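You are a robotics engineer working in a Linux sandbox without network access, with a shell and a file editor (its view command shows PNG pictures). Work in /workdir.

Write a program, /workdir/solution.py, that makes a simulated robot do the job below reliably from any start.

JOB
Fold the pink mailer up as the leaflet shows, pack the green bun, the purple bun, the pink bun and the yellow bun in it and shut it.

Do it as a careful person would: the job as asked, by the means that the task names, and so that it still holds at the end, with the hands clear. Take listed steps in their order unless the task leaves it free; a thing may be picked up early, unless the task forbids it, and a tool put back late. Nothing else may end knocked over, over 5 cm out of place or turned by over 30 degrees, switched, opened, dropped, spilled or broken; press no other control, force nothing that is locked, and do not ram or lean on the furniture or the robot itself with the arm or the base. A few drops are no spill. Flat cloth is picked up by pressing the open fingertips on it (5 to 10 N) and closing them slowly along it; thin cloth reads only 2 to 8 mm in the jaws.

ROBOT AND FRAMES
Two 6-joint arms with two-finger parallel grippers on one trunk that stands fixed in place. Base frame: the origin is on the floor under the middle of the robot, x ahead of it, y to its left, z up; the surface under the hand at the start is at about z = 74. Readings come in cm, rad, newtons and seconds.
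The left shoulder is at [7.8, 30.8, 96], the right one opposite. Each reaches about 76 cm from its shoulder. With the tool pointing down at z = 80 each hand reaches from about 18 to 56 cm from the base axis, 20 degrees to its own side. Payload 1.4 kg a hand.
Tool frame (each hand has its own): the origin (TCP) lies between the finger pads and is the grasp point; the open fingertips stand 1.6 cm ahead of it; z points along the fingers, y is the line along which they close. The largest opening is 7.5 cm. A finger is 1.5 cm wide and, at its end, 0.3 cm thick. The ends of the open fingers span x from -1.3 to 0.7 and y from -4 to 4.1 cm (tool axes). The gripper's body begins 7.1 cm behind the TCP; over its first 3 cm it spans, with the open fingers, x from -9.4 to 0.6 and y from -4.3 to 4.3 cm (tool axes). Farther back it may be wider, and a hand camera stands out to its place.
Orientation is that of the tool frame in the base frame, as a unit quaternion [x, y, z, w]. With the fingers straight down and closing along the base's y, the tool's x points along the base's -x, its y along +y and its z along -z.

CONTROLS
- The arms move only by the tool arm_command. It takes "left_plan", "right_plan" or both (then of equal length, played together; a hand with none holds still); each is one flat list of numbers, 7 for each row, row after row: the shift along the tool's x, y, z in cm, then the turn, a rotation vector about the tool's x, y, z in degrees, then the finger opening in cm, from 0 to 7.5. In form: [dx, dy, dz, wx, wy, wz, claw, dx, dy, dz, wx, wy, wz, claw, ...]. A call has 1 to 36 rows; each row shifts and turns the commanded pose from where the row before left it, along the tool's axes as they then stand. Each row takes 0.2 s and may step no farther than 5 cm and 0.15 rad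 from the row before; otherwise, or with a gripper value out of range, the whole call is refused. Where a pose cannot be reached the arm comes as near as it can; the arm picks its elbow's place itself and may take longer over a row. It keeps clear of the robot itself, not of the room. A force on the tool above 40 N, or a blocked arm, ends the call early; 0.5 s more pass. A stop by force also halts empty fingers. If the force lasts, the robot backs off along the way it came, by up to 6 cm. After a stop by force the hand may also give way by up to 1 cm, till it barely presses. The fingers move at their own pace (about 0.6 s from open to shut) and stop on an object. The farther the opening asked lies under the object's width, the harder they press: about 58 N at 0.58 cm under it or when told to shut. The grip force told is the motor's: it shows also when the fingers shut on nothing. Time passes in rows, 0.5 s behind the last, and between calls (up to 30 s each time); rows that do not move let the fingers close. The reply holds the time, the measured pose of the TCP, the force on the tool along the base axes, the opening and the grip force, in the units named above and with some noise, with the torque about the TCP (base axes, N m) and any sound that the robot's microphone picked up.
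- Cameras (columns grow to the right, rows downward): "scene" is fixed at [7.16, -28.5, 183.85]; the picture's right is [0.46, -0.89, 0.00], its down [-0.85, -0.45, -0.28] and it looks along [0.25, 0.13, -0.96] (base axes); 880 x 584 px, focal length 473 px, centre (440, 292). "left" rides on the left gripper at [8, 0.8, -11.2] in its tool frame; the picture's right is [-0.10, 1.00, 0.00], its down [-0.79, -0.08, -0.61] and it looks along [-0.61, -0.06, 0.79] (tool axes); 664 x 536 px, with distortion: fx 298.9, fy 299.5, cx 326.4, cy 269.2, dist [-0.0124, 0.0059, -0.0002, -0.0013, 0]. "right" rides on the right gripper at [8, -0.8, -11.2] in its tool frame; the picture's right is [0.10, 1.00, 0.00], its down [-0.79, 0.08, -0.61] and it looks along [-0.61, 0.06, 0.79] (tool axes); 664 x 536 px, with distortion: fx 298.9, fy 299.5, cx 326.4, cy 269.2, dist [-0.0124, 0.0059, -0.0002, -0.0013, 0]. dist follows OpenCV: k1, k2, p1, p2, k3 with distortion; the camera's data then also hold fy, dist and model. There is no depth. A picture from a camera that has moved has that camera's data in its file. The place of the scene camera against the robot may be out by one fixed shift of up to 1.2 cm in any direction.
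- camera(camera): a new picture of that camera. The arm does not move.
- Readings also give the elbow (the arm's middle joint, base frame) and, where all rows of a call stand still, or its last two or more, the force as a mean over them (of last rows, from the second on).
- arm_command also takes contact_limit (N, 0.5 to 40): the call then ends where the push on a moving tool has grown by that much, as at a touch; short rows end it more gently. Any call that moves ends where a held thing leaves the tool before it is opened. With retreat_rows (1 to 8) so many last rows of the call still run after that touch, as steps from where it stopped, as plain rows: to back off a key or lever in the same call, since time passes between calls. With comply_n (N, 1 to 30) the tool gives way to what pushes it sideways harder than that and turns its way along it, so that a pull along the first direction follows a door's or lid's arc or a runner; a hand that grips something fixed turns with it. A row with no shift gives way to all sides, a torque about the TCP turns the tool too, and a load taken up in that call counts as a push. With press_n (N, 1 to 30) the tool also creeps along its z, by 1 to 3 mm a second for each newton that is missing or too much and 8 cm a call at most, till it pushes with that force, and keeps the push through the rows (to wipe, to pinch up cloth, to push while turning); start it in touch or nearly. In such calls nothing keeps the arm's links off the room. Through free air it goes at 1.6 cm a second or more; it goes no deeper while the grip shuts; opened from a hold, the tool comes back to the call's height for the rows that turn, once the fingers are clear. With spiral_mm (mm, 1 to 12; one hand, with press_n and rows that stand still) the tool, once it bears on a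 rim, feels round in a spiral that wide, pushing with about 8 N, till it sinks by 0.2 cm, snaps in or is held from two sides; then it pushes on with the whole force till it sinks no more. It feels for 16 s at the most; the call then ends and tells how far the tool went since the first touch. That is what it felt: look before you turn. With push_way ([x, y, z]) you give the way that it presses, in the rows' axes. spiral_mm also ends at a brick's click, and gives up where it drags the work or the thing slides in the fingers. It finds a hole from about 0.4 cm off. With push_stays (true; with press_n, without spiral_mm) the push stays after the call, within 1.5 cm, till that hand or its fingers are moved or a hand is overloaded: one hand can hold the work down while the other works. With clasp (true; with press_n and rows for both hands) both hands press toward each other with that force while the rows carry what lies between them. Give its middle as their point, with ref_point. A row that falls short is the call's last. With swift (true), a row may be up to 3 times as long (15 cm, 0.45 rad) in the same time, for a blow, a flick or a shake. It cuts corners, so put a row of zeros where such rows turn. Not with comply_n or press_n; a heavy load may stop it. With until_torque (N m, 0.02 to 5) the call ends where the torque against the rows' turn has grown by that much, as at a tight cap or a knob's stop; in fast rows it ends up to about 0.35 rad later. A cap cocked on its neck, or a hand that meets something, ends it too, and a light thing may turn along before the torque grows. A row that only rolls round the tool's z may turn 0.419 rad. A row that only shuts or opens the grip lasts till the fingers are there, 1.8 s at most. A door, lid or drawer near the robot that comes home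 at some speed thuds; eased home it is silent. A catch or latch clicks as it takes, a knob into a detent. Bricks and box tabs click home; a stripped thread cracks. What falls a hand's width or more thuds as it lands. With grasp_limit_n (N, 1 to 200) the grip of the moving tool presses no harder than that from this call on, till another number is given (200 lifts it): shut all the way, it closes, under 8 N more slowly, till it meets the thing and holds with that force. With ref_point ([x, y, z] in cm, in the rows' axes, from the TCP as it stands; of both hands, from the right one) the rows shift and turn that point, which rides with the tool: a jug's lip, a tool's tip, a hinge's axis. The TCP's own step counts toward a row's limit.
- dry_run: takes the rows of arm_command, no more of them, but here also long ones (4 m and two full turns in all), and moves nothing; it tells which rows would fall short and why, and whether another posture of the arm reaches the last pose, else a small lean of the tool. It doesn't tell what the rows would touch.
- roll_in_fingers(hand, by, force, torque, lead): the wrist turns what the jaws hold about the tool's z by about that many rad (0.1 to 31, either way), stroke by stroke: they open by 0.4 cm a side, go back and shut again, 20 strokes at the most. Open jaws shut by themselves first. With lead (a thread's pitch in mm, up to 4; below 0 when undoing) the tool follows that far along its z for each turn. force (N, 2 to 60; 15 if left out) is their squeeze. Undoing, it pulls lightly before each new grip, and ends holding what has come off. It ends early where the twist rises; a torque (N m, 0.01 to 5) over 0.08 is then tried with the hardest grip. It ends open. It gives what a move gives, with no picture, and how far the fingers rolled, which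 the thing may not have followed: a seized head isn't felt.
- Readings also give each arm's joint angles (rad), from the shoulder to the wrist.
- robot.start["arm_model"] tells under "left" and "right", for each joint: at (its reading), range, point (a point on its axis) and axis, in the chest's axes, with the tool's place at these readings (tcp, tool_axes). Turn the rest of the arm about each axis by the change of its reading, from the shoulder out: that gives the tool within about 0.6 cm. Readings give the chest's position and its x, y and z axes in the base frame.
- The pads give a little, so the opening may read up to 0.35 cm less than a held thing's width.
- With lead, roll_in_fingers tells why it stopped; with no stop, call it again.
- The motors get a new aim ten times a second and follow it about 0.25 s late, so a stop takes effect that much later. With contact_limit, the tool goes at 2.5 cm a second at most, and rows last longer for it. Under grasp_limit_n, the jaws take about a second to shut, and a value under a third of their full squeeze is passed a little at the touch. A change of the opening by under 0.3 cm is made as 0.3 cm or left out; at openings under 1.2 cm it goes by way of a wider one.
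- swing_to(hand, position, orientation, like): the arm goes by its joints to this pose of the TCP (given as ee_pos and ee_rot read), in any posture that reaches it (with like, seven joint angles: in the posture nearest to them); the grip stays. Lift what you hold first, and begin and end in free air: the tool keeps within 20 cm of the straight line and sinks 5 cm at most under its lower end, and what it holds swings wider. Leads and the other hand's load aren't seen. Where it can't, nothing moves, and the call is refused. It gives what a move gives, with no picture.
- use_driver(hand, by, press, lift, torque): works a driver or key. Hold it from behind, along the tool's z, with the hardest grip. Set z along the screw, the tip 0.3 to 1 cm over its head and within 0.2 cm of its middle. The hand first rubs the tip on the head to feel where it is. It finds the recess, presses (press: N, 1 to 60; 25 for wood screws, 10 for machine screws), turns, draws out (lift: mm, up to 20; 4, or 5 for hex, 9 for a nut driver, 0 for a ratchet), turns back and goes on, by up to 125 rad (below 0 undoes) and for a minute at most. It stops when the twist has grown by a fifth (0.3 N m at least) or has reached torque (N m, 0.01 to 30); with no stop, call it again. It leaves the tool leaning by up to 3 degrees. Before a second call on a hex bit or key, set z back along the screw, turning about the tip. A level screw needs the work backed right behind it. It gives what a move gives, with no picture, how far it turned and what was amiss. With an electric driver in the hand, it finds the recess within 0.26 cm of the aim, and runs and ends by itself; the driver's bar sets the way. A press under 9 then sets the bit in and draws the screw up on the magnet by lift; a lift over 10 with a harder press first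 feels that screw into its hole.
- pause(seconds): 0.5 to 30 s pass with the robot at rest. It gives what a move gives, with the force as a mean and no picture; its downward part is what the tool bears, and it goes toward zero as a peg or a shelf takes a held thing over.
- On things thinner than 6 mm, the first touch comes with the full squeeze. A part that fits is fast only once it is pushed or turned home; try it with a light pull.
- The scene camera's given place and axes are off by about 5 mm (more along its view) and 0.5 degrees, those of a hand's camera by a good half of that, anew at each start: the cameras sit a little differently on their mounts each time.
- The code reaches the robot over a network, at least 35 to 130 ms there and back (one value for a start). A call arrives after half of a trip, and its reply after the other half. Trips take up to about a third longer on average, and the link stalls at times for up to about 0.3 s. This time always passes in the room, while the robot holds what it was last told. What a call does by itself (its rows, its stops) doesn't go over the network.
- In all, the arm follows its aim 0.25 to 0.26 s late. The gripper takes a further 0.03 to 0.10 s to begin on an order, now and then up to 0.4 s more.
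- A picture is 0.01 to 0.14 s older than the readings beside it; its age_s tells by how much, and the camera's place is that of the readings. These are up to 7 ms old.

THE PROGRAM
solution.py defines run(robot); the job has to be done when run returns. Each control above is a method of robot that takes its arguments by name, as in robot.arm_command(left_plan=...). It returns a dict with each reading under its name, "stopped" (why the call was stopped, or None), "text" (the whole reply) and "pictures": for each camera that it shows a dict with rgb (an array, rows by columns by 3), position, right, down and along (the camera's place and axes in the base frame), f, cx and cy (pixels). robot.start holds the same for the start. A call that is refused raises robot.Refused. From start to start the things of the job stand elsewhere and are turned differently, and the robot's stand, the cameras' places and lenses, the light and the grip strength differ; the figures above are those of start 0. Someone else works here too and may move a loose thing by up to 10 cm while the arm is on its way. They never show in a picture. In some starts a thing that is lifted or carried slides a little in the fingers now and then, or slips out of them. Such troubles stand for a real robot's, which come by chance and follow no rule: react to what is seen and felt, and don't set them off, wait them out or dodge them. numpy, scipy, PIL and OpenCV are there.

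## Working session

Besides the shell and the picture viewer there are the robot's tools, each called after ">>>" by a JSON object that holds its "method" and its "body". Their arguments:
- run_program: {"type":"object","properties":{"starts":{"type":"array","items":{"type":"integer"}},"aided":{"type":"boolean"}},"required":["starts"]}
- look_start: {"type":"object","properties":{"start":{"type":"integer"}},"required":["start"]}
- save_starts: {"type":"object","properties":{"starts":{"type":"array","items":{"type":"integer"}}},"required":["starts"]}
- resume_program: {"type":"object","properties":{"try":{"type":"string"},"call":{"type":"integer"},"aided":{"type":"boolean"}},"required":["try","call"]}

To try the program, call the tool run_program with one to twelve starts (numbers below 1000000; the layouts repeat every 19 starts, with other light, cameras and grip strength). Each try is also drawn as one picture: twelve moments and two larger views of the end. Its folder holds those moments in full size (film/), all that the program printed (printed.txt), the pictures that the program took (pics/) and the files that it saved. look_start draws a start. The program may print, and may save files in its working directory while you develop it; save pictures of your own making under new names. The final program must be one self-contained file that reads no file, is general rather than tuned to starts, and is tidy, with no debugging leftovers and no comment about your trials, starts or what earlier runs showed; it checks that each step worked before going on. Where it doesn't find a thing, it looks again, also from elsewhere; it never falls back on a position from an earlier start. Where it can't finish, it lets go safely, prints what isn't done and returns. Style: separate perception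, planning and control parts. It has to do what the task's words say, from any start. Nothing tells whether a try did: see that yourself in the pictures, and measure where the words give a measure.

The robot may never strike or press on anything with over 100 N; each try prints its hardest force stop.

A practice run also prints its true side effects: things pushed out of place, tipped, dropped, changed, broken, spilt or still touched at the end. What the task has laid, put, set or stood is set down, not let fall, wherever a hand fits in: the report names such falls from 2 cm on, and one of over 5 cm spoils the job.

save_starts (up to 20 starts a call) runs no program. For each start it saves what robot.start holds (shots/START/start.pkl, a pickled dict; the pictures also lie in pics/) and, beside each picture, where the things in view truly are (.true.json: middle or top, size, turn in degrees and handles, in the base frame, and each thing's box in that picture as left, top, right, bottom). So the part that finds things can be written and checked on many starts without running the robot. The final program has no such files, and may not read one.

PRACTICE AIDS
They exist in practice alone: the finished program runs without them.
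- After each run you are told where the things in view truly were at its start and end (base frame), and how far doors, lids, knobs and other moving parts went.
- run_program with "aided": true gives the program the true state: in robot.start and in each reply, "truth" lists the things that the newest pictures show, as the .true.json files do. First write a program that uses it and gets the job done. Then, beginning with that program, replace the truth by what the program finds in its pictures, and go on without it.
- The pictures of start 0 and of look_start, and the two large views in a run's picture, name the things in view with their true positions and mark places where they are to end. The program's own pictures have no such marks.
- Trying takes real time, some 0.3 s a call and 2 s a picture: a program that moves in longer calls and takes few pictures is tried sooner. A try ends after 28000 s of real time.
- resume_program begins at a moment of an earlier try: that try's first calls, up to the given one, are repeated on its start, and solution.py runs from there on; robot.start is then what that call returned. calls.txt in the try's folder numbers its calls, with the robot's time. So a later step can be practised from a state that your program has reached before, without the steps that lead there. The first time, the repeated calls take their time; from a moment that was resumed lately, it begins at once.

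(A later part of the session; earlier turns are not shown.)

View /workdir/runs/087_start39/film.png

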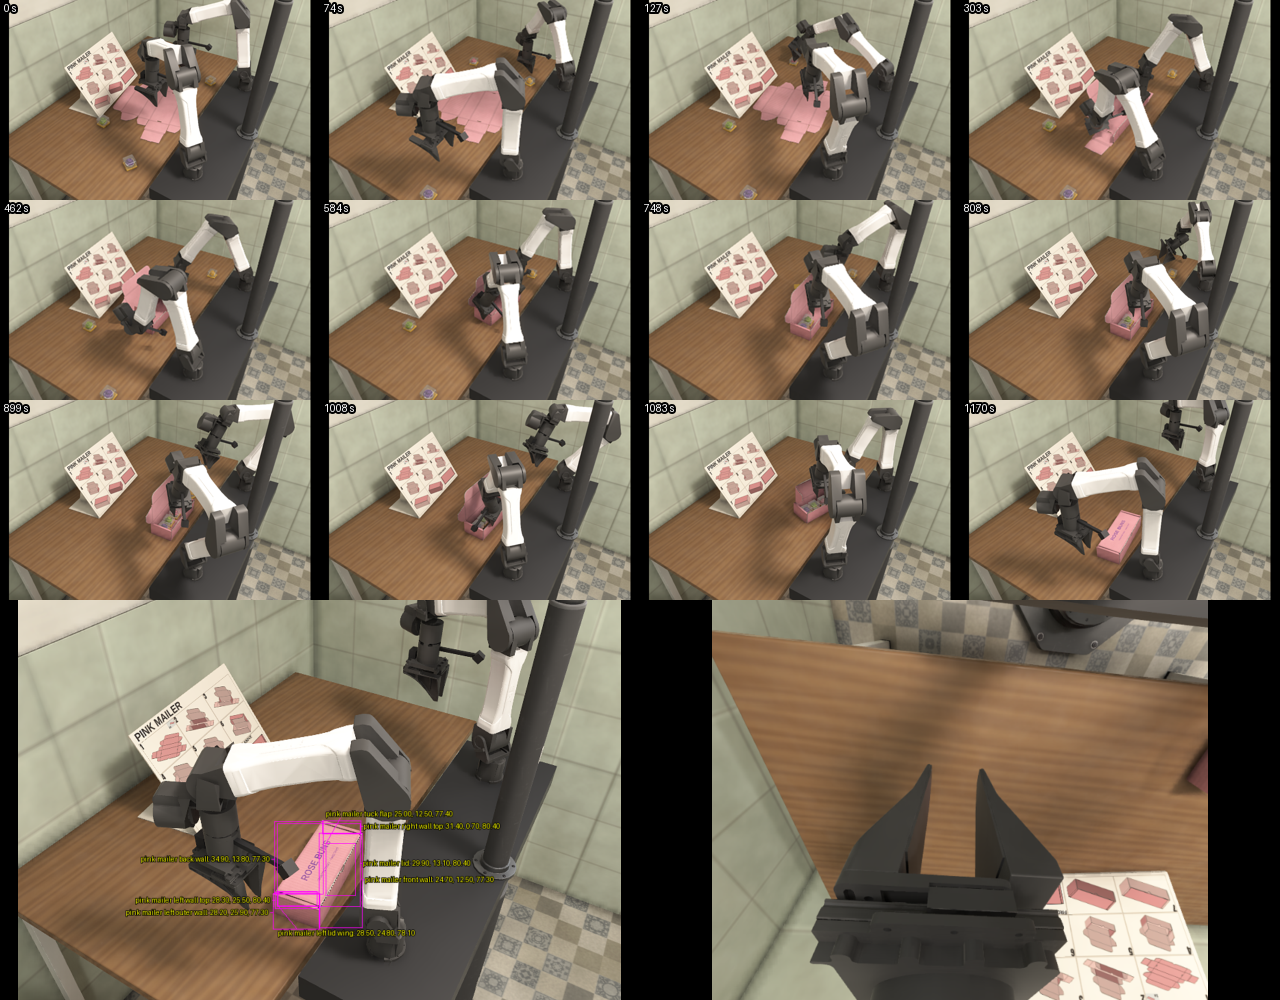

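```bash
cd /workdir/runs; for d in 07[0-9]_* 08[0-9]_*; do awk -v d=$d '/^XX/&&/left the tool|not in the hand/{x=1; s=step; l=substr($0,1,95); next} /^## /{step=$0} x&&/^found/{print d, s, "::", $0; x=0}' $d/log.txt; done | cut -c1-170
```

```text
076_start9 ## pack the pink bun 0 :: found pink 45.70 -15.93 35.0 0 in box 13.56 -15.80 35.1 False
076_start9 ## pack the yellow bun 1 :: found yellow 31.59 -32.86 30.0 0 in box 0.12 -32.71 30.7 False
076_start9 ## pack the yellow bun 3 :: found yellow 31.58 -32.72 30.0 0 in box 0.11 -32.57 30.7 False
077_start19 ## clear the table 0 :: found green 43.90 32.15 -16.0 0 in box 7.61 38.28 -7.1 False
077_start19 ## pack the green bun 0 :: found green 32.38 42.36 -20.0 0 in box -0.74 42.60 -19.7 False
077_start20 ## pack the green bun 0 :: found green 36.01 31.87 -7.0 0 in box 2.60 32.03 -6.6 False
077_start20 ## pack the yellow bun 0 :: found yellow 32.03 -37.48 -38.0 0 in box 1.38 -37.16 -35.4 False
077_start24 ## pack the yellow bun 0 :: found yellow 44.72 -43.52 -41.0 0 in box 12.24 -43.32 -41.3 False
077_start27 ## pack the purple bun 0 :: found purple 35.18 7.11 -79.1 90 in box 2.30 8.24 -79.0 False
077_start33 ## clear the table 0 :: found pink 50.40 -39.77 -16.0 0 in box 18.55 -24.04 -1.5 False
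077_start33 ## pack the green bun 0 :: found green 48.91 43.34 -16.0 0 in box 15.58 43.44 -15.9 False
077_start33 ## pack the green bun 1 :: found green 36.14 16.90 0.0 0 in box 2.95 17.15 0.0 False
079_start27 ## pack the purple bun 0 :: found purple 35.61 7.73 -94.0 90 in box 2.24 8.52 -93.0 False
079_start27 ## pack the purple bun 2 :: found purple 36.35 7.56 -86.0 90 in box 2.72 8.37 -84.0 False
079_start27 ## pack the purple bun 3 :: found purple 37.04 7.54 -87.0 90 in box 2.72 8.38 -84.0 False
079_start27 ## pack the purple bun 5 :: found purple 39.17 7.50 -91.6 90 in box 2.72 8.38 -84.0 False
079_start27 ## pack the purple bun 6 :: found purple 39.22 7.53 -92.7 90 in box 2.42 8.42 -84.0 False
079_start27 ## pack the purple bun 8 :: found purple 39.79 7.60 -93.5 90 in box 2.63 8.48 -84.0 False
080_start27 ## pack the purple bun 1 :: found purple 33.89 7.56 -77.1 90 in box 0.94 8.64 -77.0 False
083_start34 ## pack the green bun 0 :: found green 32.51 39.81 -18.0 0 in box 0.49 39.89 -18.5 False
083_start42 ## pack the pink bun 0 :: found pink 32.09 -48.46 7.0 0 in box -0.37 -48.51 6.9 False
083_start43 ## clear the table 0 :: found green 45.32 42.46 -18.0 0 in box 20.24 51.47 -32.7 False
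083_start43 ## pack the green bun 1 :: found green 34.39 0.08 -84.1 90 in box 1.54 8.64 -85.0 False
083_start46 ## pack the pink bun 0 :: found pink 31.19 -24.75 -47.0 0 in box -0.83 -24.42 -46.1 False
083_start48 ## pack the green bun 0 :: found green 37.52 43.95 -36.0 0 in box 5.13 44.40 -35.8 False
083_start48 ## pack the purple bun 0 :: found purple 38.10 31.22 15.0 0 in box 5.91 31.78 15.5 False
087_start38 ## pack the green bun 0 :: found green 29.34 25.12 -47.0 0 in box -3.12 25.33 -47.0 False
087_start38 ## pack the pink bun 0 :: found pink 37.24 -16.65 -20.0 0 in box 5.93 -16.09 -18.1 False
087_start39 ## clear the table 1 :: found yellow 28.75 -39.48 -18.0 0 in box -16.93 -28.18 -29.9 False
087_start39 ## pack the purple bun 0 :: found purple 32.20 48.02 -2.0 0 in box 1.15 48.95 -3.3 False
087_start39 ## pack the pink bun 0 :: found pink 49.95 -17.10 36.0 180 in box 17.73 -16.62 34.4 False
087_start39 ## pack the pink bun 1 :: found pink 32.58 -3.52 3.8 0 in box 1.00 -2.93 2.0 True
087_start39 ## pack the yellow bun 1 :: found yellow 33.08 -23.85 -11.0 0 in box 0.87 -23.17 -12.7 False
087_start47 ## clear the table 0 :: found green 32.42 40.71 -11.0 0 in box -13.28 38.15 7.6 False
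087_start47 ## pack the purple bun 0 :: found purple 45.83 39.35 -47.0 0 in box 12.56 39.68 -45.9 False
087_start50 ## clear the table 0 :: found green 44.82 38.84 -2.0 0 in box 33.11 32.90 -29.6 False
087_start50 ## pack the pink bun 1 :: found pink 45.39 -40.44 -14.0 0 in box 15.18 -39.12 -11.7 False
```

```bash
cd /workdir/dev; ls; cat build.sh; wc -l src/*; grep -n "# DEV" src/* | head -100
```

```text
__pycache__
build.sh
cal1.py
cal2.py
cal3.py
cal4.py
cases.pkl
devtail.py
e1.py
e10.py
e2.py
e3.py
e4.py
e5.py
e6.py
e7.py
e8.py
e9.py
ed.py
env.sh
ex1.py
ex2.py
ex3.py
ex4.py
fake.py
fit2_011_start10.pkl
fit2_011_start13.pkl
fit_011_start10.pkl
fit_011_start13.pkl
flat.py
fz.py
kin.py
layouts.pkl
ld.py
lg.sh
log.txt
mont.py
scan_data.pkl
sm.sh
sol.py
src
t1.py
tb1.py
tb2.py
tb3.py
tl1.py
tl2.py
ts1.py
ts2.py
ts3.py
ts4.py
ts5.py
tt1.py
util.py
vis.py
x1.py
x_a.py
x_clamp.py
x_data.py
x_full.py
x_pack.py
xlib.py
#!/bin/bash
# usage: build.sh exp.py  -> dev solution with an experiment tail
cd /workdir/dev; cat src/[0-8]*.py devtail.py $1 > /workdir/solution.py; cat src/[0-8]*.py devtail.py > /workdir/dev/sol.py; python3 -m py_compile /workdir/solution.py
   121 src/00_geometry.py
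   132 src/10_arm.py
   180 src/20_mailer.py
   177 src/30_vision.py
   204 src/32_track.py
    51 src/33_things.py
   123 src/34_buns.py
   181 src/35_room.py
   338 src/37_plan.py
   192 src/38_planbuns.py
   153 src/40_control.py
   279 src/50_hands.py
   320 src/60_fold.py
   226 src/70_pack.py
    73 src/75_shut.py
    86 src/80_job.py
  2836 total
src/34_buns.py:114:            if score > 0.3: note("    seen", self.view.name, pose3(bun.pose), bun.toppled, self.colours_of(bun), score)  # DEV
src/37_plan.py:159:        note("stand", np.array(wish), np.array(wish) + change, "%.2f" % score(mirrored(hand, *(np.array(wish) + change))))  # DEV
src/38_planbuns.py:118:    note("siding", pick.colour, "%.2f" % best[0], pose3(best[1]))  # DEV
src/50_hands.py:51:        note("survey", pose3(self.mailer.pose), fit.share(), "leaflet", world.leaflet[[0, 432]], "edge", world.table_edge)  # DEV
src/50_hands.py:73:                note("cal", h, share, untwist(inverse(view.pose) @ camera))  # DEV
src/50_hands.py:81:        note("blank moved", moved)  # DEV
src/50_hands.py:93:            note("x", cal.x)  # DEV
src/50_hands.py:110:            note("no way", hand, joint_margin(end), end is not None and room.gaps(end, opening), room.gaps(begin, opening))  # DEV
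src/50_hands.py:148:        report(self, views, fit)  # DEV
src/50_hands.py:177:        show(self, hand, "hold %.2f" % higher)  # DEV
src/50_hands.py:186:        show(self, hand, "pinch %.2f" % self.rig.width(hand))  # DEV
src/50_hands.py:225:        show(self, grip.hand, "led w %.2f" % self.rig.width(grip.hand))  # DEV
src/60_fold.py:18:            show(self, hand, "drawn")  # DEV
src/60_fold.py:30:            show(self, hand, "table %.2f" % table)  # DEV
src/60_fold.py:34:            show(self, hand, "poked")  # DEV
src/60_fold.py:47:        note("scoop", hand, _)  # DEV
src/60_fold.py:88:        self.rig.look(OTHER[grip.hand])  # DEV
src/60_fold.py:89:        show(self, grip.hand, "peak")  # DEV
src/60_fold.py:120:            save(self, "back")  # DEV
src/60_fold.py:153:        rig.look(hand)  # DEV
src/60_fold.py:154:        show(self, hand, "push %.0f extra %s yield %s" % (angle, extra, yielded))  # DEV
src/60_fold.py:191:        show(self, hand, "under")  # DEV
src/60_fold.py:225:        show(self, hand, "clamp w %.2f" % rig.width(hand))  # DEV
src/60_fold.py:238:        show(self, hand, "clamped w %.2f" % rig.width(hand))  # DEV
src/60_fold.py:252:        rig.look(hand)  # DEV
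src/60_fold.py:253:        show(self, hand, "rolled w %.2f" % rig.width(hand))  # DEV
src/60_fold.py:257:            show(self, hand, "squeezed w %.2f" % rig.width(hand))  # DEV
src/60_fold.py:268:        show(self, hand, "drag top w %.2f g %.0f" % (rig.width(hand), rig.state[hand + "_grasp_force"]))  # DEV
src/60_fold.py:273:            show(self, hand, "drag %.1f w %.2f g %.0f" % (depth, rig.width(hand), rig.state[hand + "_grasp_force"]))  # DEV
src/60_fold.py:282:        rig.look(hand)  # DEV
src/60_fold.py:283:        show(self, hand, "pressed")  # DEV
src/60_fold.py:302:        save(self, "held_" + hand)  # DEV
src/70_pack.py:15:        note("found", colour, pose3(bun.pose), bun.toppled, "in box", pose3(inverse(self.mailer.pose) @ bun.pose), sits_well(world, bun))  # DEV
src/70_pack.py:63:        note("sight", colour, pose3(bun.pose), bun.toppled, score)  # DEV
src/70_pack.py:90:        self.rig.look(pick.hand)  # DEV
src/70_pack.py:94:        note("pick", colour, pick.score, hand, pick.lean, buns[colour].toppled, pick.toppled, pick.in_tray)  # DEV
src/70_pack.py:100:                show(self, hand, "bun w %.2f f %.1f" % (rig.width(hand), rig.state[hand + "_grasp_force"]))  # DEV
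src/70_pack.py:103:        show(self, hand, "bun w %.2f f %.1f" % (rig.width(hand), rig.state[hand + "_grasp_force"]))  # DEV
src/70_pack.py:104:        buntruth(self, colour)  # DEV
src/70_pack.py:123:        show(self, hand, "set w %.2f" % rig.width(hand))  # DEV
src/70_pack.py:137:        self.rig.look(hand)  # DEV
src/70_pack.py:138:        buntruth(self, pick.colour)  # DEV
src/70_pack.py:159:        show(self, hand, "drag %.2f %s" % (higher, way))  # DEV
src/70_pack.py:161:        show(self, hand, "dragged")  # DEV
src/70_pack.py:164:        buntruth(self, colour)  # DEV
src/70_pack.py:222:        buntruth(self, colour)  # DEV
src/75_shut.py:50:            rig.look(hand)  # DEV
src/75_shut.py:51:            show(self, hand, "lid w %.1f yield %s extra %s" % (rig.width(hand), yielded, extra[hand]))  # DEV
src/80_job.py:56:                note("##", what, attempt)  # DEV
src/80_job.py:60:                save(self, what.replace("the ", "").replace(" ", "_"))  # DEV
src/80_job.py:63:                trace()  # DEV
```

```bash
cd /workdir/dev; cat src/00_geometry* src/10_arm* src/20_mailer*
```

```text
"""Fold a roll-end mailer, pack four buns in it and shut it (cm, degrees unless said)."""
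import contextlib
import itertools
import re

import cv2
import numpy as np
from scipy.ndimage import map_coordinates
from scipy.optimize import least_squares
from scipy.sparse.csgraph import dijkstra
from scipy.spatial import ConvexHull, cKDTree
from scipy.spatial.transform import Rotation

HANDS = ("left", "right")
CAMERAS = ("left", "right", "scene")
SIDE = {"left": 1, "right": -1}
OTHER = {"left": "right", "right": "left"}
TABLE = 74.0


class Unfinished(Exception):
    """The job cannot be brought to its end."""


class Setback(Exception):
    """A move went wrong; its step may be tried again."""


class FellShort(Setback):
    """An arm could not take a pose."""


# ======================================================================== geometry

def sind(a):
    return np.sin(np.radians(a))


def cosd(a):
    return np.cos(np.radians(a))


def unit(v):
    v = np.asarray(v, float)
    return v / np.linalg.norm(v)


def shift(x, y, z):
    m = np.eye(4)
    m[:3, 3] = x, y, z
    return m


def spin(axis, rad):
    """Turn about the x (0), y (1) or z (2) axis."""
    m = np.eye(4)
    j, k = (axis + 1) % 3, (axis + 2) % 3
    m[j, j] = m[k, k] = np.cos(rad)
    m[k, j] = np.sin(rad)
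    m[j, k] = -m[k, j]
    return m


def turn(axis, degrees):
    return spin("xyz".index(axis), np.radians(degrees))


def twist(x):
    """Pose from a shift and a rotation vector in degrees."""
    m = shift(*x[:3])
    m[:3, :3] = cv2.Rodrigues(np.radians(np.asarray(x[3:6], float)))[0]
    return m


def untwist(m):
    return np.r_[m[:3, 3], Rotation.from_matrix(m[:3, :3]).as_rotvec(degrees=True)]


def inverse(m):
    out = np.eye(4)
    out[:3, :3] = m[:3, :3].T
    out[:3, 3] = -m[:3, :3].T @ m[:3, 3]
    return out


def apply(m, points):
    return np.asarray(points, float) @ m[:3, :3].T + m[:3, 3]


def aim(z, x):
    """Orientation with its z along z and its x as near to x as can be."""
    z = unit(z)
    x = unit(np.asarray(x, float) - z * np.dot(x, z))
    m = np.eye(4)
    m[:3, :3] = np.stack([x, np.cross(z, x), z], 1)
    return m


def place(point, attitude, spot=(0, 0, 0)):
    """Tool pose that brings the tool's own point `spot` to `point`."""
    return shift(*point) @ attitude @ shift(*(-np.asarray(spot, float)))


def blend(a, b, s):
    m = a @ twist(np.r_[0, 0, 0, untwist(inverse(a) @ b)[3:] * s])
    m[:3, 3] = a[:3, 3] * (1 - s) + b[:3, 3] * s
    return m


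def block(xs, ys, zs):
    return np.array([(x, y, z) for x in xs for y in ys for z in zs], float)


def on_table(x, y, yaw):
    return shift(x, y, TABLE) @ turn("z", yaw)


def yaw_of(m):
    return np.degrees(np.arctan2(m[1, 0], m[0, 0]))


# ======================================================================== model of the arm

JOINT_LOW = np.array([-2.583, -1.536, 0.55, -1.536, 0.035, -2.059])
JOINT_HIGH = np.array([3.019, 2.059, 3.054, 1.536, 3.107, 2.059])
WRIST_TO_TCP = (4.4, 0.0, 16.63)
TIP = 1.6


def arm_foot(hand):
    return shift(6, 30 * SIDE[hand], 96)


def arm_frames(hand, q):
    """Frames of the six joints and of the tool."""
    s = SIDE[hand]
    frames = [arm_foot(hand) @ spin(2, -s * q[0])]
    for offset, axis, angle in (((2, 0, 0), 1, q[1]), ((0, 0, 26.4), 1, q[2]), ((-6, 0, 24.5), 1, q[3]),
                                ((0, 0, 7.4), 0, s * (np.pi / 2 - q[4])), ((0, 0, 0), 2, -s * q[5])):
        frames.append(frames[-1] @ shift(*offset) @ spin(axis, angle))
    return frames + [frames[-1] @ shift(*WRIST_TO_TCP)]


def arm_joints(hand, pose):
    """Joint angles for a tool pose, or None if it is too far."""
    s = SIDE[hand]
    wrist = pose[:3, 3] - pose[:3, :3] @ WRIST_TO_TCP - arm_foot(hand)[:3, 3]
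    heading = np.arctan2(wrist[1], wrist[0])
    local = spin(2, -heading)[:3, :3] @ pose[:3, :3]
    pitch = np.arctan2(local[0, 2], local[2, 2]) % (2 * np.pi)
    swing = -np.arcsin(np.clip(local[1, 2], -1, 1))
    rest = (spin(1, pitch) @ spin(0, swing))[:3, :3].T @ local
    out = np.hypot(wrist[0], wrist[1]) - 2 - 7.4 * np.sin(pitch)
    up = wrist[2] - 7.4 * np.cos(pitch)
    upper, fore, crank = 26.4, np.hypot(6, 24.5), np.arctan2(6, 24.5)
    cosine = (out * out + up * up - upper ** 2 - fore ** 2) / (2 * upper * fore)
    if abs(cosine) > 1:
        return None
    bend = np.arccos(cosine)
    lift = np.arctan2(out, up) - np.arctan2(fore * np.sin(bend), upper + fore * np.cos(bend))
    return np.array([-s * heading, lift, bend + crank, pitch - lift - bend - crank,
                     np.pi / 2 - s * swing, -s * np.arctan2(rest[1, 0], rest[0, 0])])


def within_limits(hand, pose):
    """The pose, turned as far as it takes to keep the joints off their ends."""
    low, high, tried = np.where(np.arange(6) == 2, 0, JOINT_LOW + 0.02), JOINT_HIGH - 0.02, pose
    for _ in range(5):
        q = arm_joints(hand, tried)
        if q is None or ((low <= q) & (q <= high)).all():
            return tried
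        nearest = arm_frames(hand, np.clip(q, low, high))[-1]
        tried = shift(*(pose - nearest)[:3, 3]) @ nearest
    return nearest


def wrist_load(hand, q):
    """Torque (N m) of the hand's weight on the two tilting joints of the wrist."""
    f = arm_frames(hand, q)
    centre = apply(f[5], (0, 0, 6))
    return np.array([np.cross(centre - f[i][:3, 3], (0, 0, -0.11)) @ axis
                     for i, axis in ((3, f[3][:3, 1]), (4, -SIDE[hand] * f[4][:3, 0]))])


class Calibration:
    """Relates the pose that an arm reads to the pose that its tool and camera truly have.

    Unknowns: six joint offsets, the arm's foot (6), the camera's mount (6), the wrist's sag (2).
    """
    MEAN = np.r_[np.zeros(18), 0.5, 0.5]
    SPREAD = np.r_[0.3, 0.6, 0.6, 4, 3, 3, 2, 1, 1, 0.3, 0.7, 0.3, 0.35, 0.35, 0.35, 0.25, 0.25, 0.25, 0.2, 0.2]

    def __init__(self, hand, mount):
        self.hand = hand
        self.nominal_mount = mount
        self.x = self.MEAN.copy()
        self.views = []
        self.fingertips = None

    def _joint_error(self, q, x):
        error = x[:6].copy()
        error[3:5] += x[18:20] * wrist_load(self.hand, q)
        return np.radians(error)

    def _foot(self, x):
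        foot = arm_foot(self.hand)
        return foot @ twist(x[6:12]) @ inverse(foot)

    def mount(self, x=None):
        x = self.x if x is None else x
        return shift(*x[12:15]) @ self.nominal_mount @ twist(np.r_[0, 0, 0, x[15:18]])

    def _tool(self, q, x):
        return self._foot(x) @ arm_frames(self.hand, q + self._joint_error(q, x))[-1]

    def frames(self, q):
        """The true frames of the joints and the tool at these readings."""
        return self._foot(self.x) @ np.array(arm_frames(self.hand, q + self._joint_error(q, self.x)))

    def true(self, read):
        q = arm_joints(self.hand, read)
        return read if q is None else self._tool(q, self.x)

    def joints_for(self, pose):
        """The joint readings at which the tool truly has this pose."""
        q = arm_joints(self.hand, inverse(self._foot(self.x)) @ pose)
        return None if q is None else q - self._joint_error(q - np.radians(self.x[:6]), self.x)

    def read_for(self, pose):
        q = self.joints_for(pose)
        return pose if q is None else within_limits(self.hand, arm_frames(self.hand, q)[-1])

    def add(self, read, camera, covariance):
        """Take in a camera pose found in a picture, with its covariance in the camera's axes."""
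        floor = np.diag([0.04, 0.04, 0.04, 0.08, 0.08, 0.08]) ** 2
        weight = np.linalg.cholesky(np.linalg.inv(covariance + floor)).T
        self.views.append((arm_joints(self.hand, read), inverse(camera), weight))
        self.solve()

    def solve(self):
        def residual(x):
            mount = self.mount(x)
            parts = [w @ untwist(found @ self._tool(q, x) @ mount) for q, found, w in self.views]
            if self.fingertips is not None:
                tips, seen = self.fingertips
                local = apply(inverse(mount), tips)
                parts.append((local[:, :2] / local[:, 2:] - seen).ravel() / 0.003)
            return np.concatenate(parts + [(x - self.MEAN) / self.SPREAD])

        self.x = least_squares(residual, self.x, loss="soft_l1", f_scale=2.0, x_scale=self.SPREAD,
                               ftol=1e-4, max_nfev=20).x


# ======================================================================== model of the mailer
# The mailer's frame: origin on the table under the base's middle, x toward the lid, y to the left.

CARD = 0.3
HALF_DEPTH = 5.15
HALF_LENGTH = 12.84
WALL = 6.28
HALF_OUTLINE = np.array([
    (27.05, 0), (27.05, 9.23), (26.86, 10.0), (26.42, 10.63), (25.76, 11.06), (25.01, 11.25), (21.41, 11.25),
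    (21.41, 11.75), (20.74, 11.76), (18.85, 17.1), (15.9, 17.1), (14.19, 15.87), (12.77, 14.44), (11.97, 13.07),
    (11.69, 11.8), (11.44, 11.8), (11.44, 12.55), (11.23, 12.55), (11.08, 14.77), (9.64, 17.25), (5.88, 17.25),
    (5.48, 16.87), (5.47, 12.55), (5.28, 12.55), (5.3, 19.19), (4.88, 19.19), (4.88, 19.82), (4.58, 25.94),
    (1.06, 25.94), (0.85, 26.2), (-0.85, 26.2), (-1.06, 25.94), (-4.58, 25.94), (-4.88, 19.82), (-4.88, 19.19),
    (-5.3, 19.19), (-5.28, 12.55), (-5.47, 12.55), (-5.48, 16.87), (-5.88, 17.25), (-9.64, 17.25),
    (-11.08, 14.77), (-11.23, 12.55), (-11.42, 12.55), (-11.42, 1.09), (-10.95, 0.99), (-10.65, 0.76),
    (-10.43, 0.45), (-10.33, 0)])
OUTLINE = np.vstack([HALF_OUTLINE, HALF_OUTLINE[-2:0:-1] * (1, -1)])
SLOTS = [np.array([(-1.08, 11.98), (1.08, 11.98), (1.08, 12.42), (-1.08, 12.42)]) * (1, s) for s in (1, -1)]


class FlatBlank:
    """Signed distance (below 0 inside) to the outline of the flat blank."""
    DOTS, ORIGIN = 20, np.array([30.0, 40.0])

    def __init__(self):
        solid = np.zeros((80 * self.DOTS, 80 * self.DOTS), np.uint8)
        for polygon, value in [(OUTLINE, 1)] + [(slot, 0) for slot in SLOTS]:
            corners = np.round((polygon + self.ORIGIN)[:, ::-1] * self.DOTS * 16).astype(np.int32)
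            cv2.fillPoly(solid, [corners], value, shift=4)
        inside, outside = (cv2.distanceTransform(m, cv2.DIST_L2, cv2.DIST_MASK_PRECISE) for m in (solid, 1 - solid))
        self.field = np.where(solid, 1 - inside, outside) / self.DOTS

    def distance(self, points):
        cells = (np.asarray(points)[..., :2] + self.ORIGIN) * self.DOTS
        return map_coordinates(self.field, [cells[..., 0], cells[..., 1]], order=1, mode="nearest")


BLANK = FlatBlank()


def _panels():
    """Each panel's outline, and its hinge: parent, the way it lies out when flat, how far out its crease is."""
    def whole(half):
        return np.vstack([half, np.array(half)[::-1] * (1, -1)])

    rim = HALF_OUTLINE
    shapes = {"base": whole([(5.15, HALF_LENGTH), (-5.15, HALF_LENGTH)]),
              "front": whole([(-5.15, 12.5), (-11.42, 12.5), *rim[-5:-1]]),
              "back": whole([(11.43, 12.5), (5.15, 12.5)]),
              "lid": whole([(21.41, 11.7), (11.43, 11.7)]),
              "tuck": whole(rim[1:7])}
    hinges = {"front": ("base", (-1, 0), HALF_DEPTH), "back": ("base", (1, 0), HALF_DEPTH),
              "lid": ("back", (1, 0), 11.43), "tuck": ("lid", (1, 0), 21.41)}
    for side, s in SIDE.items():
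        for name, parent, far, shape in (
                ("front ear", "front", 12.5, rim[17:23] * (-1, 1)), ("back ear", "back", 12.5, rim[17:23]),
                ("wing", "lid", 11.7, rim[8:15]),
                ("outer", "base", HALF_LENGTH, [(5.3, HALF_LENGTH), (5.3, 19.14), (-5.3, 19.14), (-5.3, HALF_LENGTH)]),
                ("top", side + " outer", 19.14, [(4.88, 19.14), (4.88, 19.8), (-4.88, 19.8), (-4.88, 19.14)]),
                ("inner", side + " top", 19.8, rim[26:34])):
            shapes[side + " " + name] = np.array(shape) * (1, s)
            hinges[side + " " + name] = (parent, (0, s), far)
    return shapes, hinges


SHAPES, HINGES = _panels()


def along_rim(polygon, spacing):
    """Evenly spread points on a polygon's sides, with the direction of the side at each."""
    points, ways = [], []
    for a, b in zip(polygon, np.roll(polygon, -1, axis=0)):
        count = max(1, int(round(np.linalg.norm(b - a) / spacing)))
        points += [a + (b - a) * (i + 0.5) / count for i in range(count)]
        ways += [unit(b - a)] * count
    return np.array(points), np.array(ways)


def _dots(polygon):
    low, high = polygon.min(0), polygon.max(0)
    grid = [(x, y) for x in np.arange(low[0] + 0.6, high[0], 1.2) for y in np.arange(low[1] + 0.6, high[1], 1.2)
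            if cv2.pointPolygonTest(polygon.astype(np.float32), (x, y), False) > 0]
    flat = np.vstack([polygon, along_rim(polygon, 0.7)[0], np.reshape(grid, (-1, 2))])
    return np.c_[flat, np.full(len(flat), CARD / 2)]


DOTS = {name: _dots(polygon) for name, polygon in SHAPES.items()}
FACES = [ConvexHull(polygon).equations for polygon in SHAPES.values()]


def crease(name, angle):
    """How a panel is moved against its parent when it is folded by this angle."""
    _, (x, y), far = HINGES[name]
    centre = np.array([x * far, y * far, CARD / 2])
    m = spin(0, np.radians(y * angle)) if y else spin(1, np.radians(-x * angle))
    m[:3, 3] = centre - m[:3, :3] @ centre
    return m


def lineage(name):
    """A panel and all those by which it hangs on the base."""
    return [name] + (lineage(HINGES[name][0]) if name in HINGES else [])


class Mailer:
    """Where the mailer stands and how far each crease is folded. The base's angle is its tilt about the back crease."""

    def __init__(self, pose, angles=None):
        self.pose = pose
        self.angles = dict(dict.fromkeys(SHAPES, 0.0), **(angles or {}))
        self._frames = {"base": pose @ shift(HALF_DEPTH, 0, 0) @ turn("y", self.angles["base"]) @ shift(-HALF_DEPTH, 0, 0)}

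    def folded(self, changes):
        return Mailer(self.pose, dict(self.angles, **changes))

    def moved(self, pose):
        return Mailer(pose, self.angles)

    def locked(self):
        """The panels of the ends that are rolled over, and the walls that they hold."""
        ends = tuple(side for side in HANDS if self.angles[side + " top"] + self.angles[side + " inner"] > 170)
        return [name for name in SHAPES if name.startswith(ends) and not name.endswith("wing")] + ["front", "back"] * bool(ends)

    def holds(self, bun):
        return bool(self.locked() and (np.abs(apply(inverse(self.pose), bun.pose[:3, 3])[:2]) < (HALF_DEPTH, HALF_LENGTH)).all())

    def frame(self, name):
        """Takes a panel's points from the flat blank to the base frame."""
        if name not in self._frames:
            self._frames[name] = self.frame(HINGES[name][0]) @ crease(name, self.angles[name])
        return self._frames[name]

    def frames(self):
        return np.array([self.frame(name) for name in SHAPES])

    def dots(self, without=()):
        """Points all over the card."""
        return np.vstack([apply(self.frame(name), DOTS[name]) for name in SHAPES if name not in without])

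    def crossings(self, eye, points):
        """For each panel and point: how far before the point the line of sight meets the panel; minus infinity if it doesn't."""
        found = []
        for frame, face in zip(map(inverse, self.frames()), FACES):
            start = apply(frame, eye)
            way = apply(frame, points) - start
            share = (CARD / 2 - start[2]) / np.where(np.abs(way[:, 2]) < 1e-6, 1e-6, way[:, 2])
            hit = start[:2] + way[:, :2] * share[:, None]
            meets = ((hit @ face[:, :2].T + face[:, 2]).max(1) < 0) & (share > 0)
            found.append(np.where(meets, (1 - share) * np.linalg.norm(way, axis=1), -np.inf))
        return np.array(found)


BUN, BUN_HEIGHT = 4.8, 4.0
BUN_ORDER = ("green", "purple", "pink", "yellow")


class Bun:
    """A bun in its pack: the level frame under its middle, and how far it has toppled about that frame's y."""
    DOTS = block(np.linspace(-BUN / 2, BUN / 2, 5), np.linspace(-BUN / 2, BUN / 2, 5), np.linspace(0, BUN_HEIGHT, 4))

    def __init__(self, pose, toppled=0):
        self.pose, self.toppled = pose, toppled
        self.length, self.height = (BUN_HEIGHT, BUN) if toppled == 90 else (BUN, BUN_HEIGHT)

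    def moved(self, change):
        return Bun(change @ self.pose, self.toppled)

    def frame(self, tilt=0):
        """The pack's own frame, in the middle of its foot. With a tilt, the pack stands on an edge."""
        edge = np.sign(tilt) * self.length / 2
        middle = self.pose @ place((edge, 0, 0), turn("y", tilt), (edge, 0, -self.height / 2))
        return middle @ turn("y", self.toppled) @ shift(0, 0, -BUN_HEIGHT / 2)

    def dots(self):
        return apply(self.frame(), self.DOTS)

    def apart_from(self, others):
        return all(np.linalg.norm((self.pose - other.pose)[:2, 3]) > 3.5 for other in others)
```

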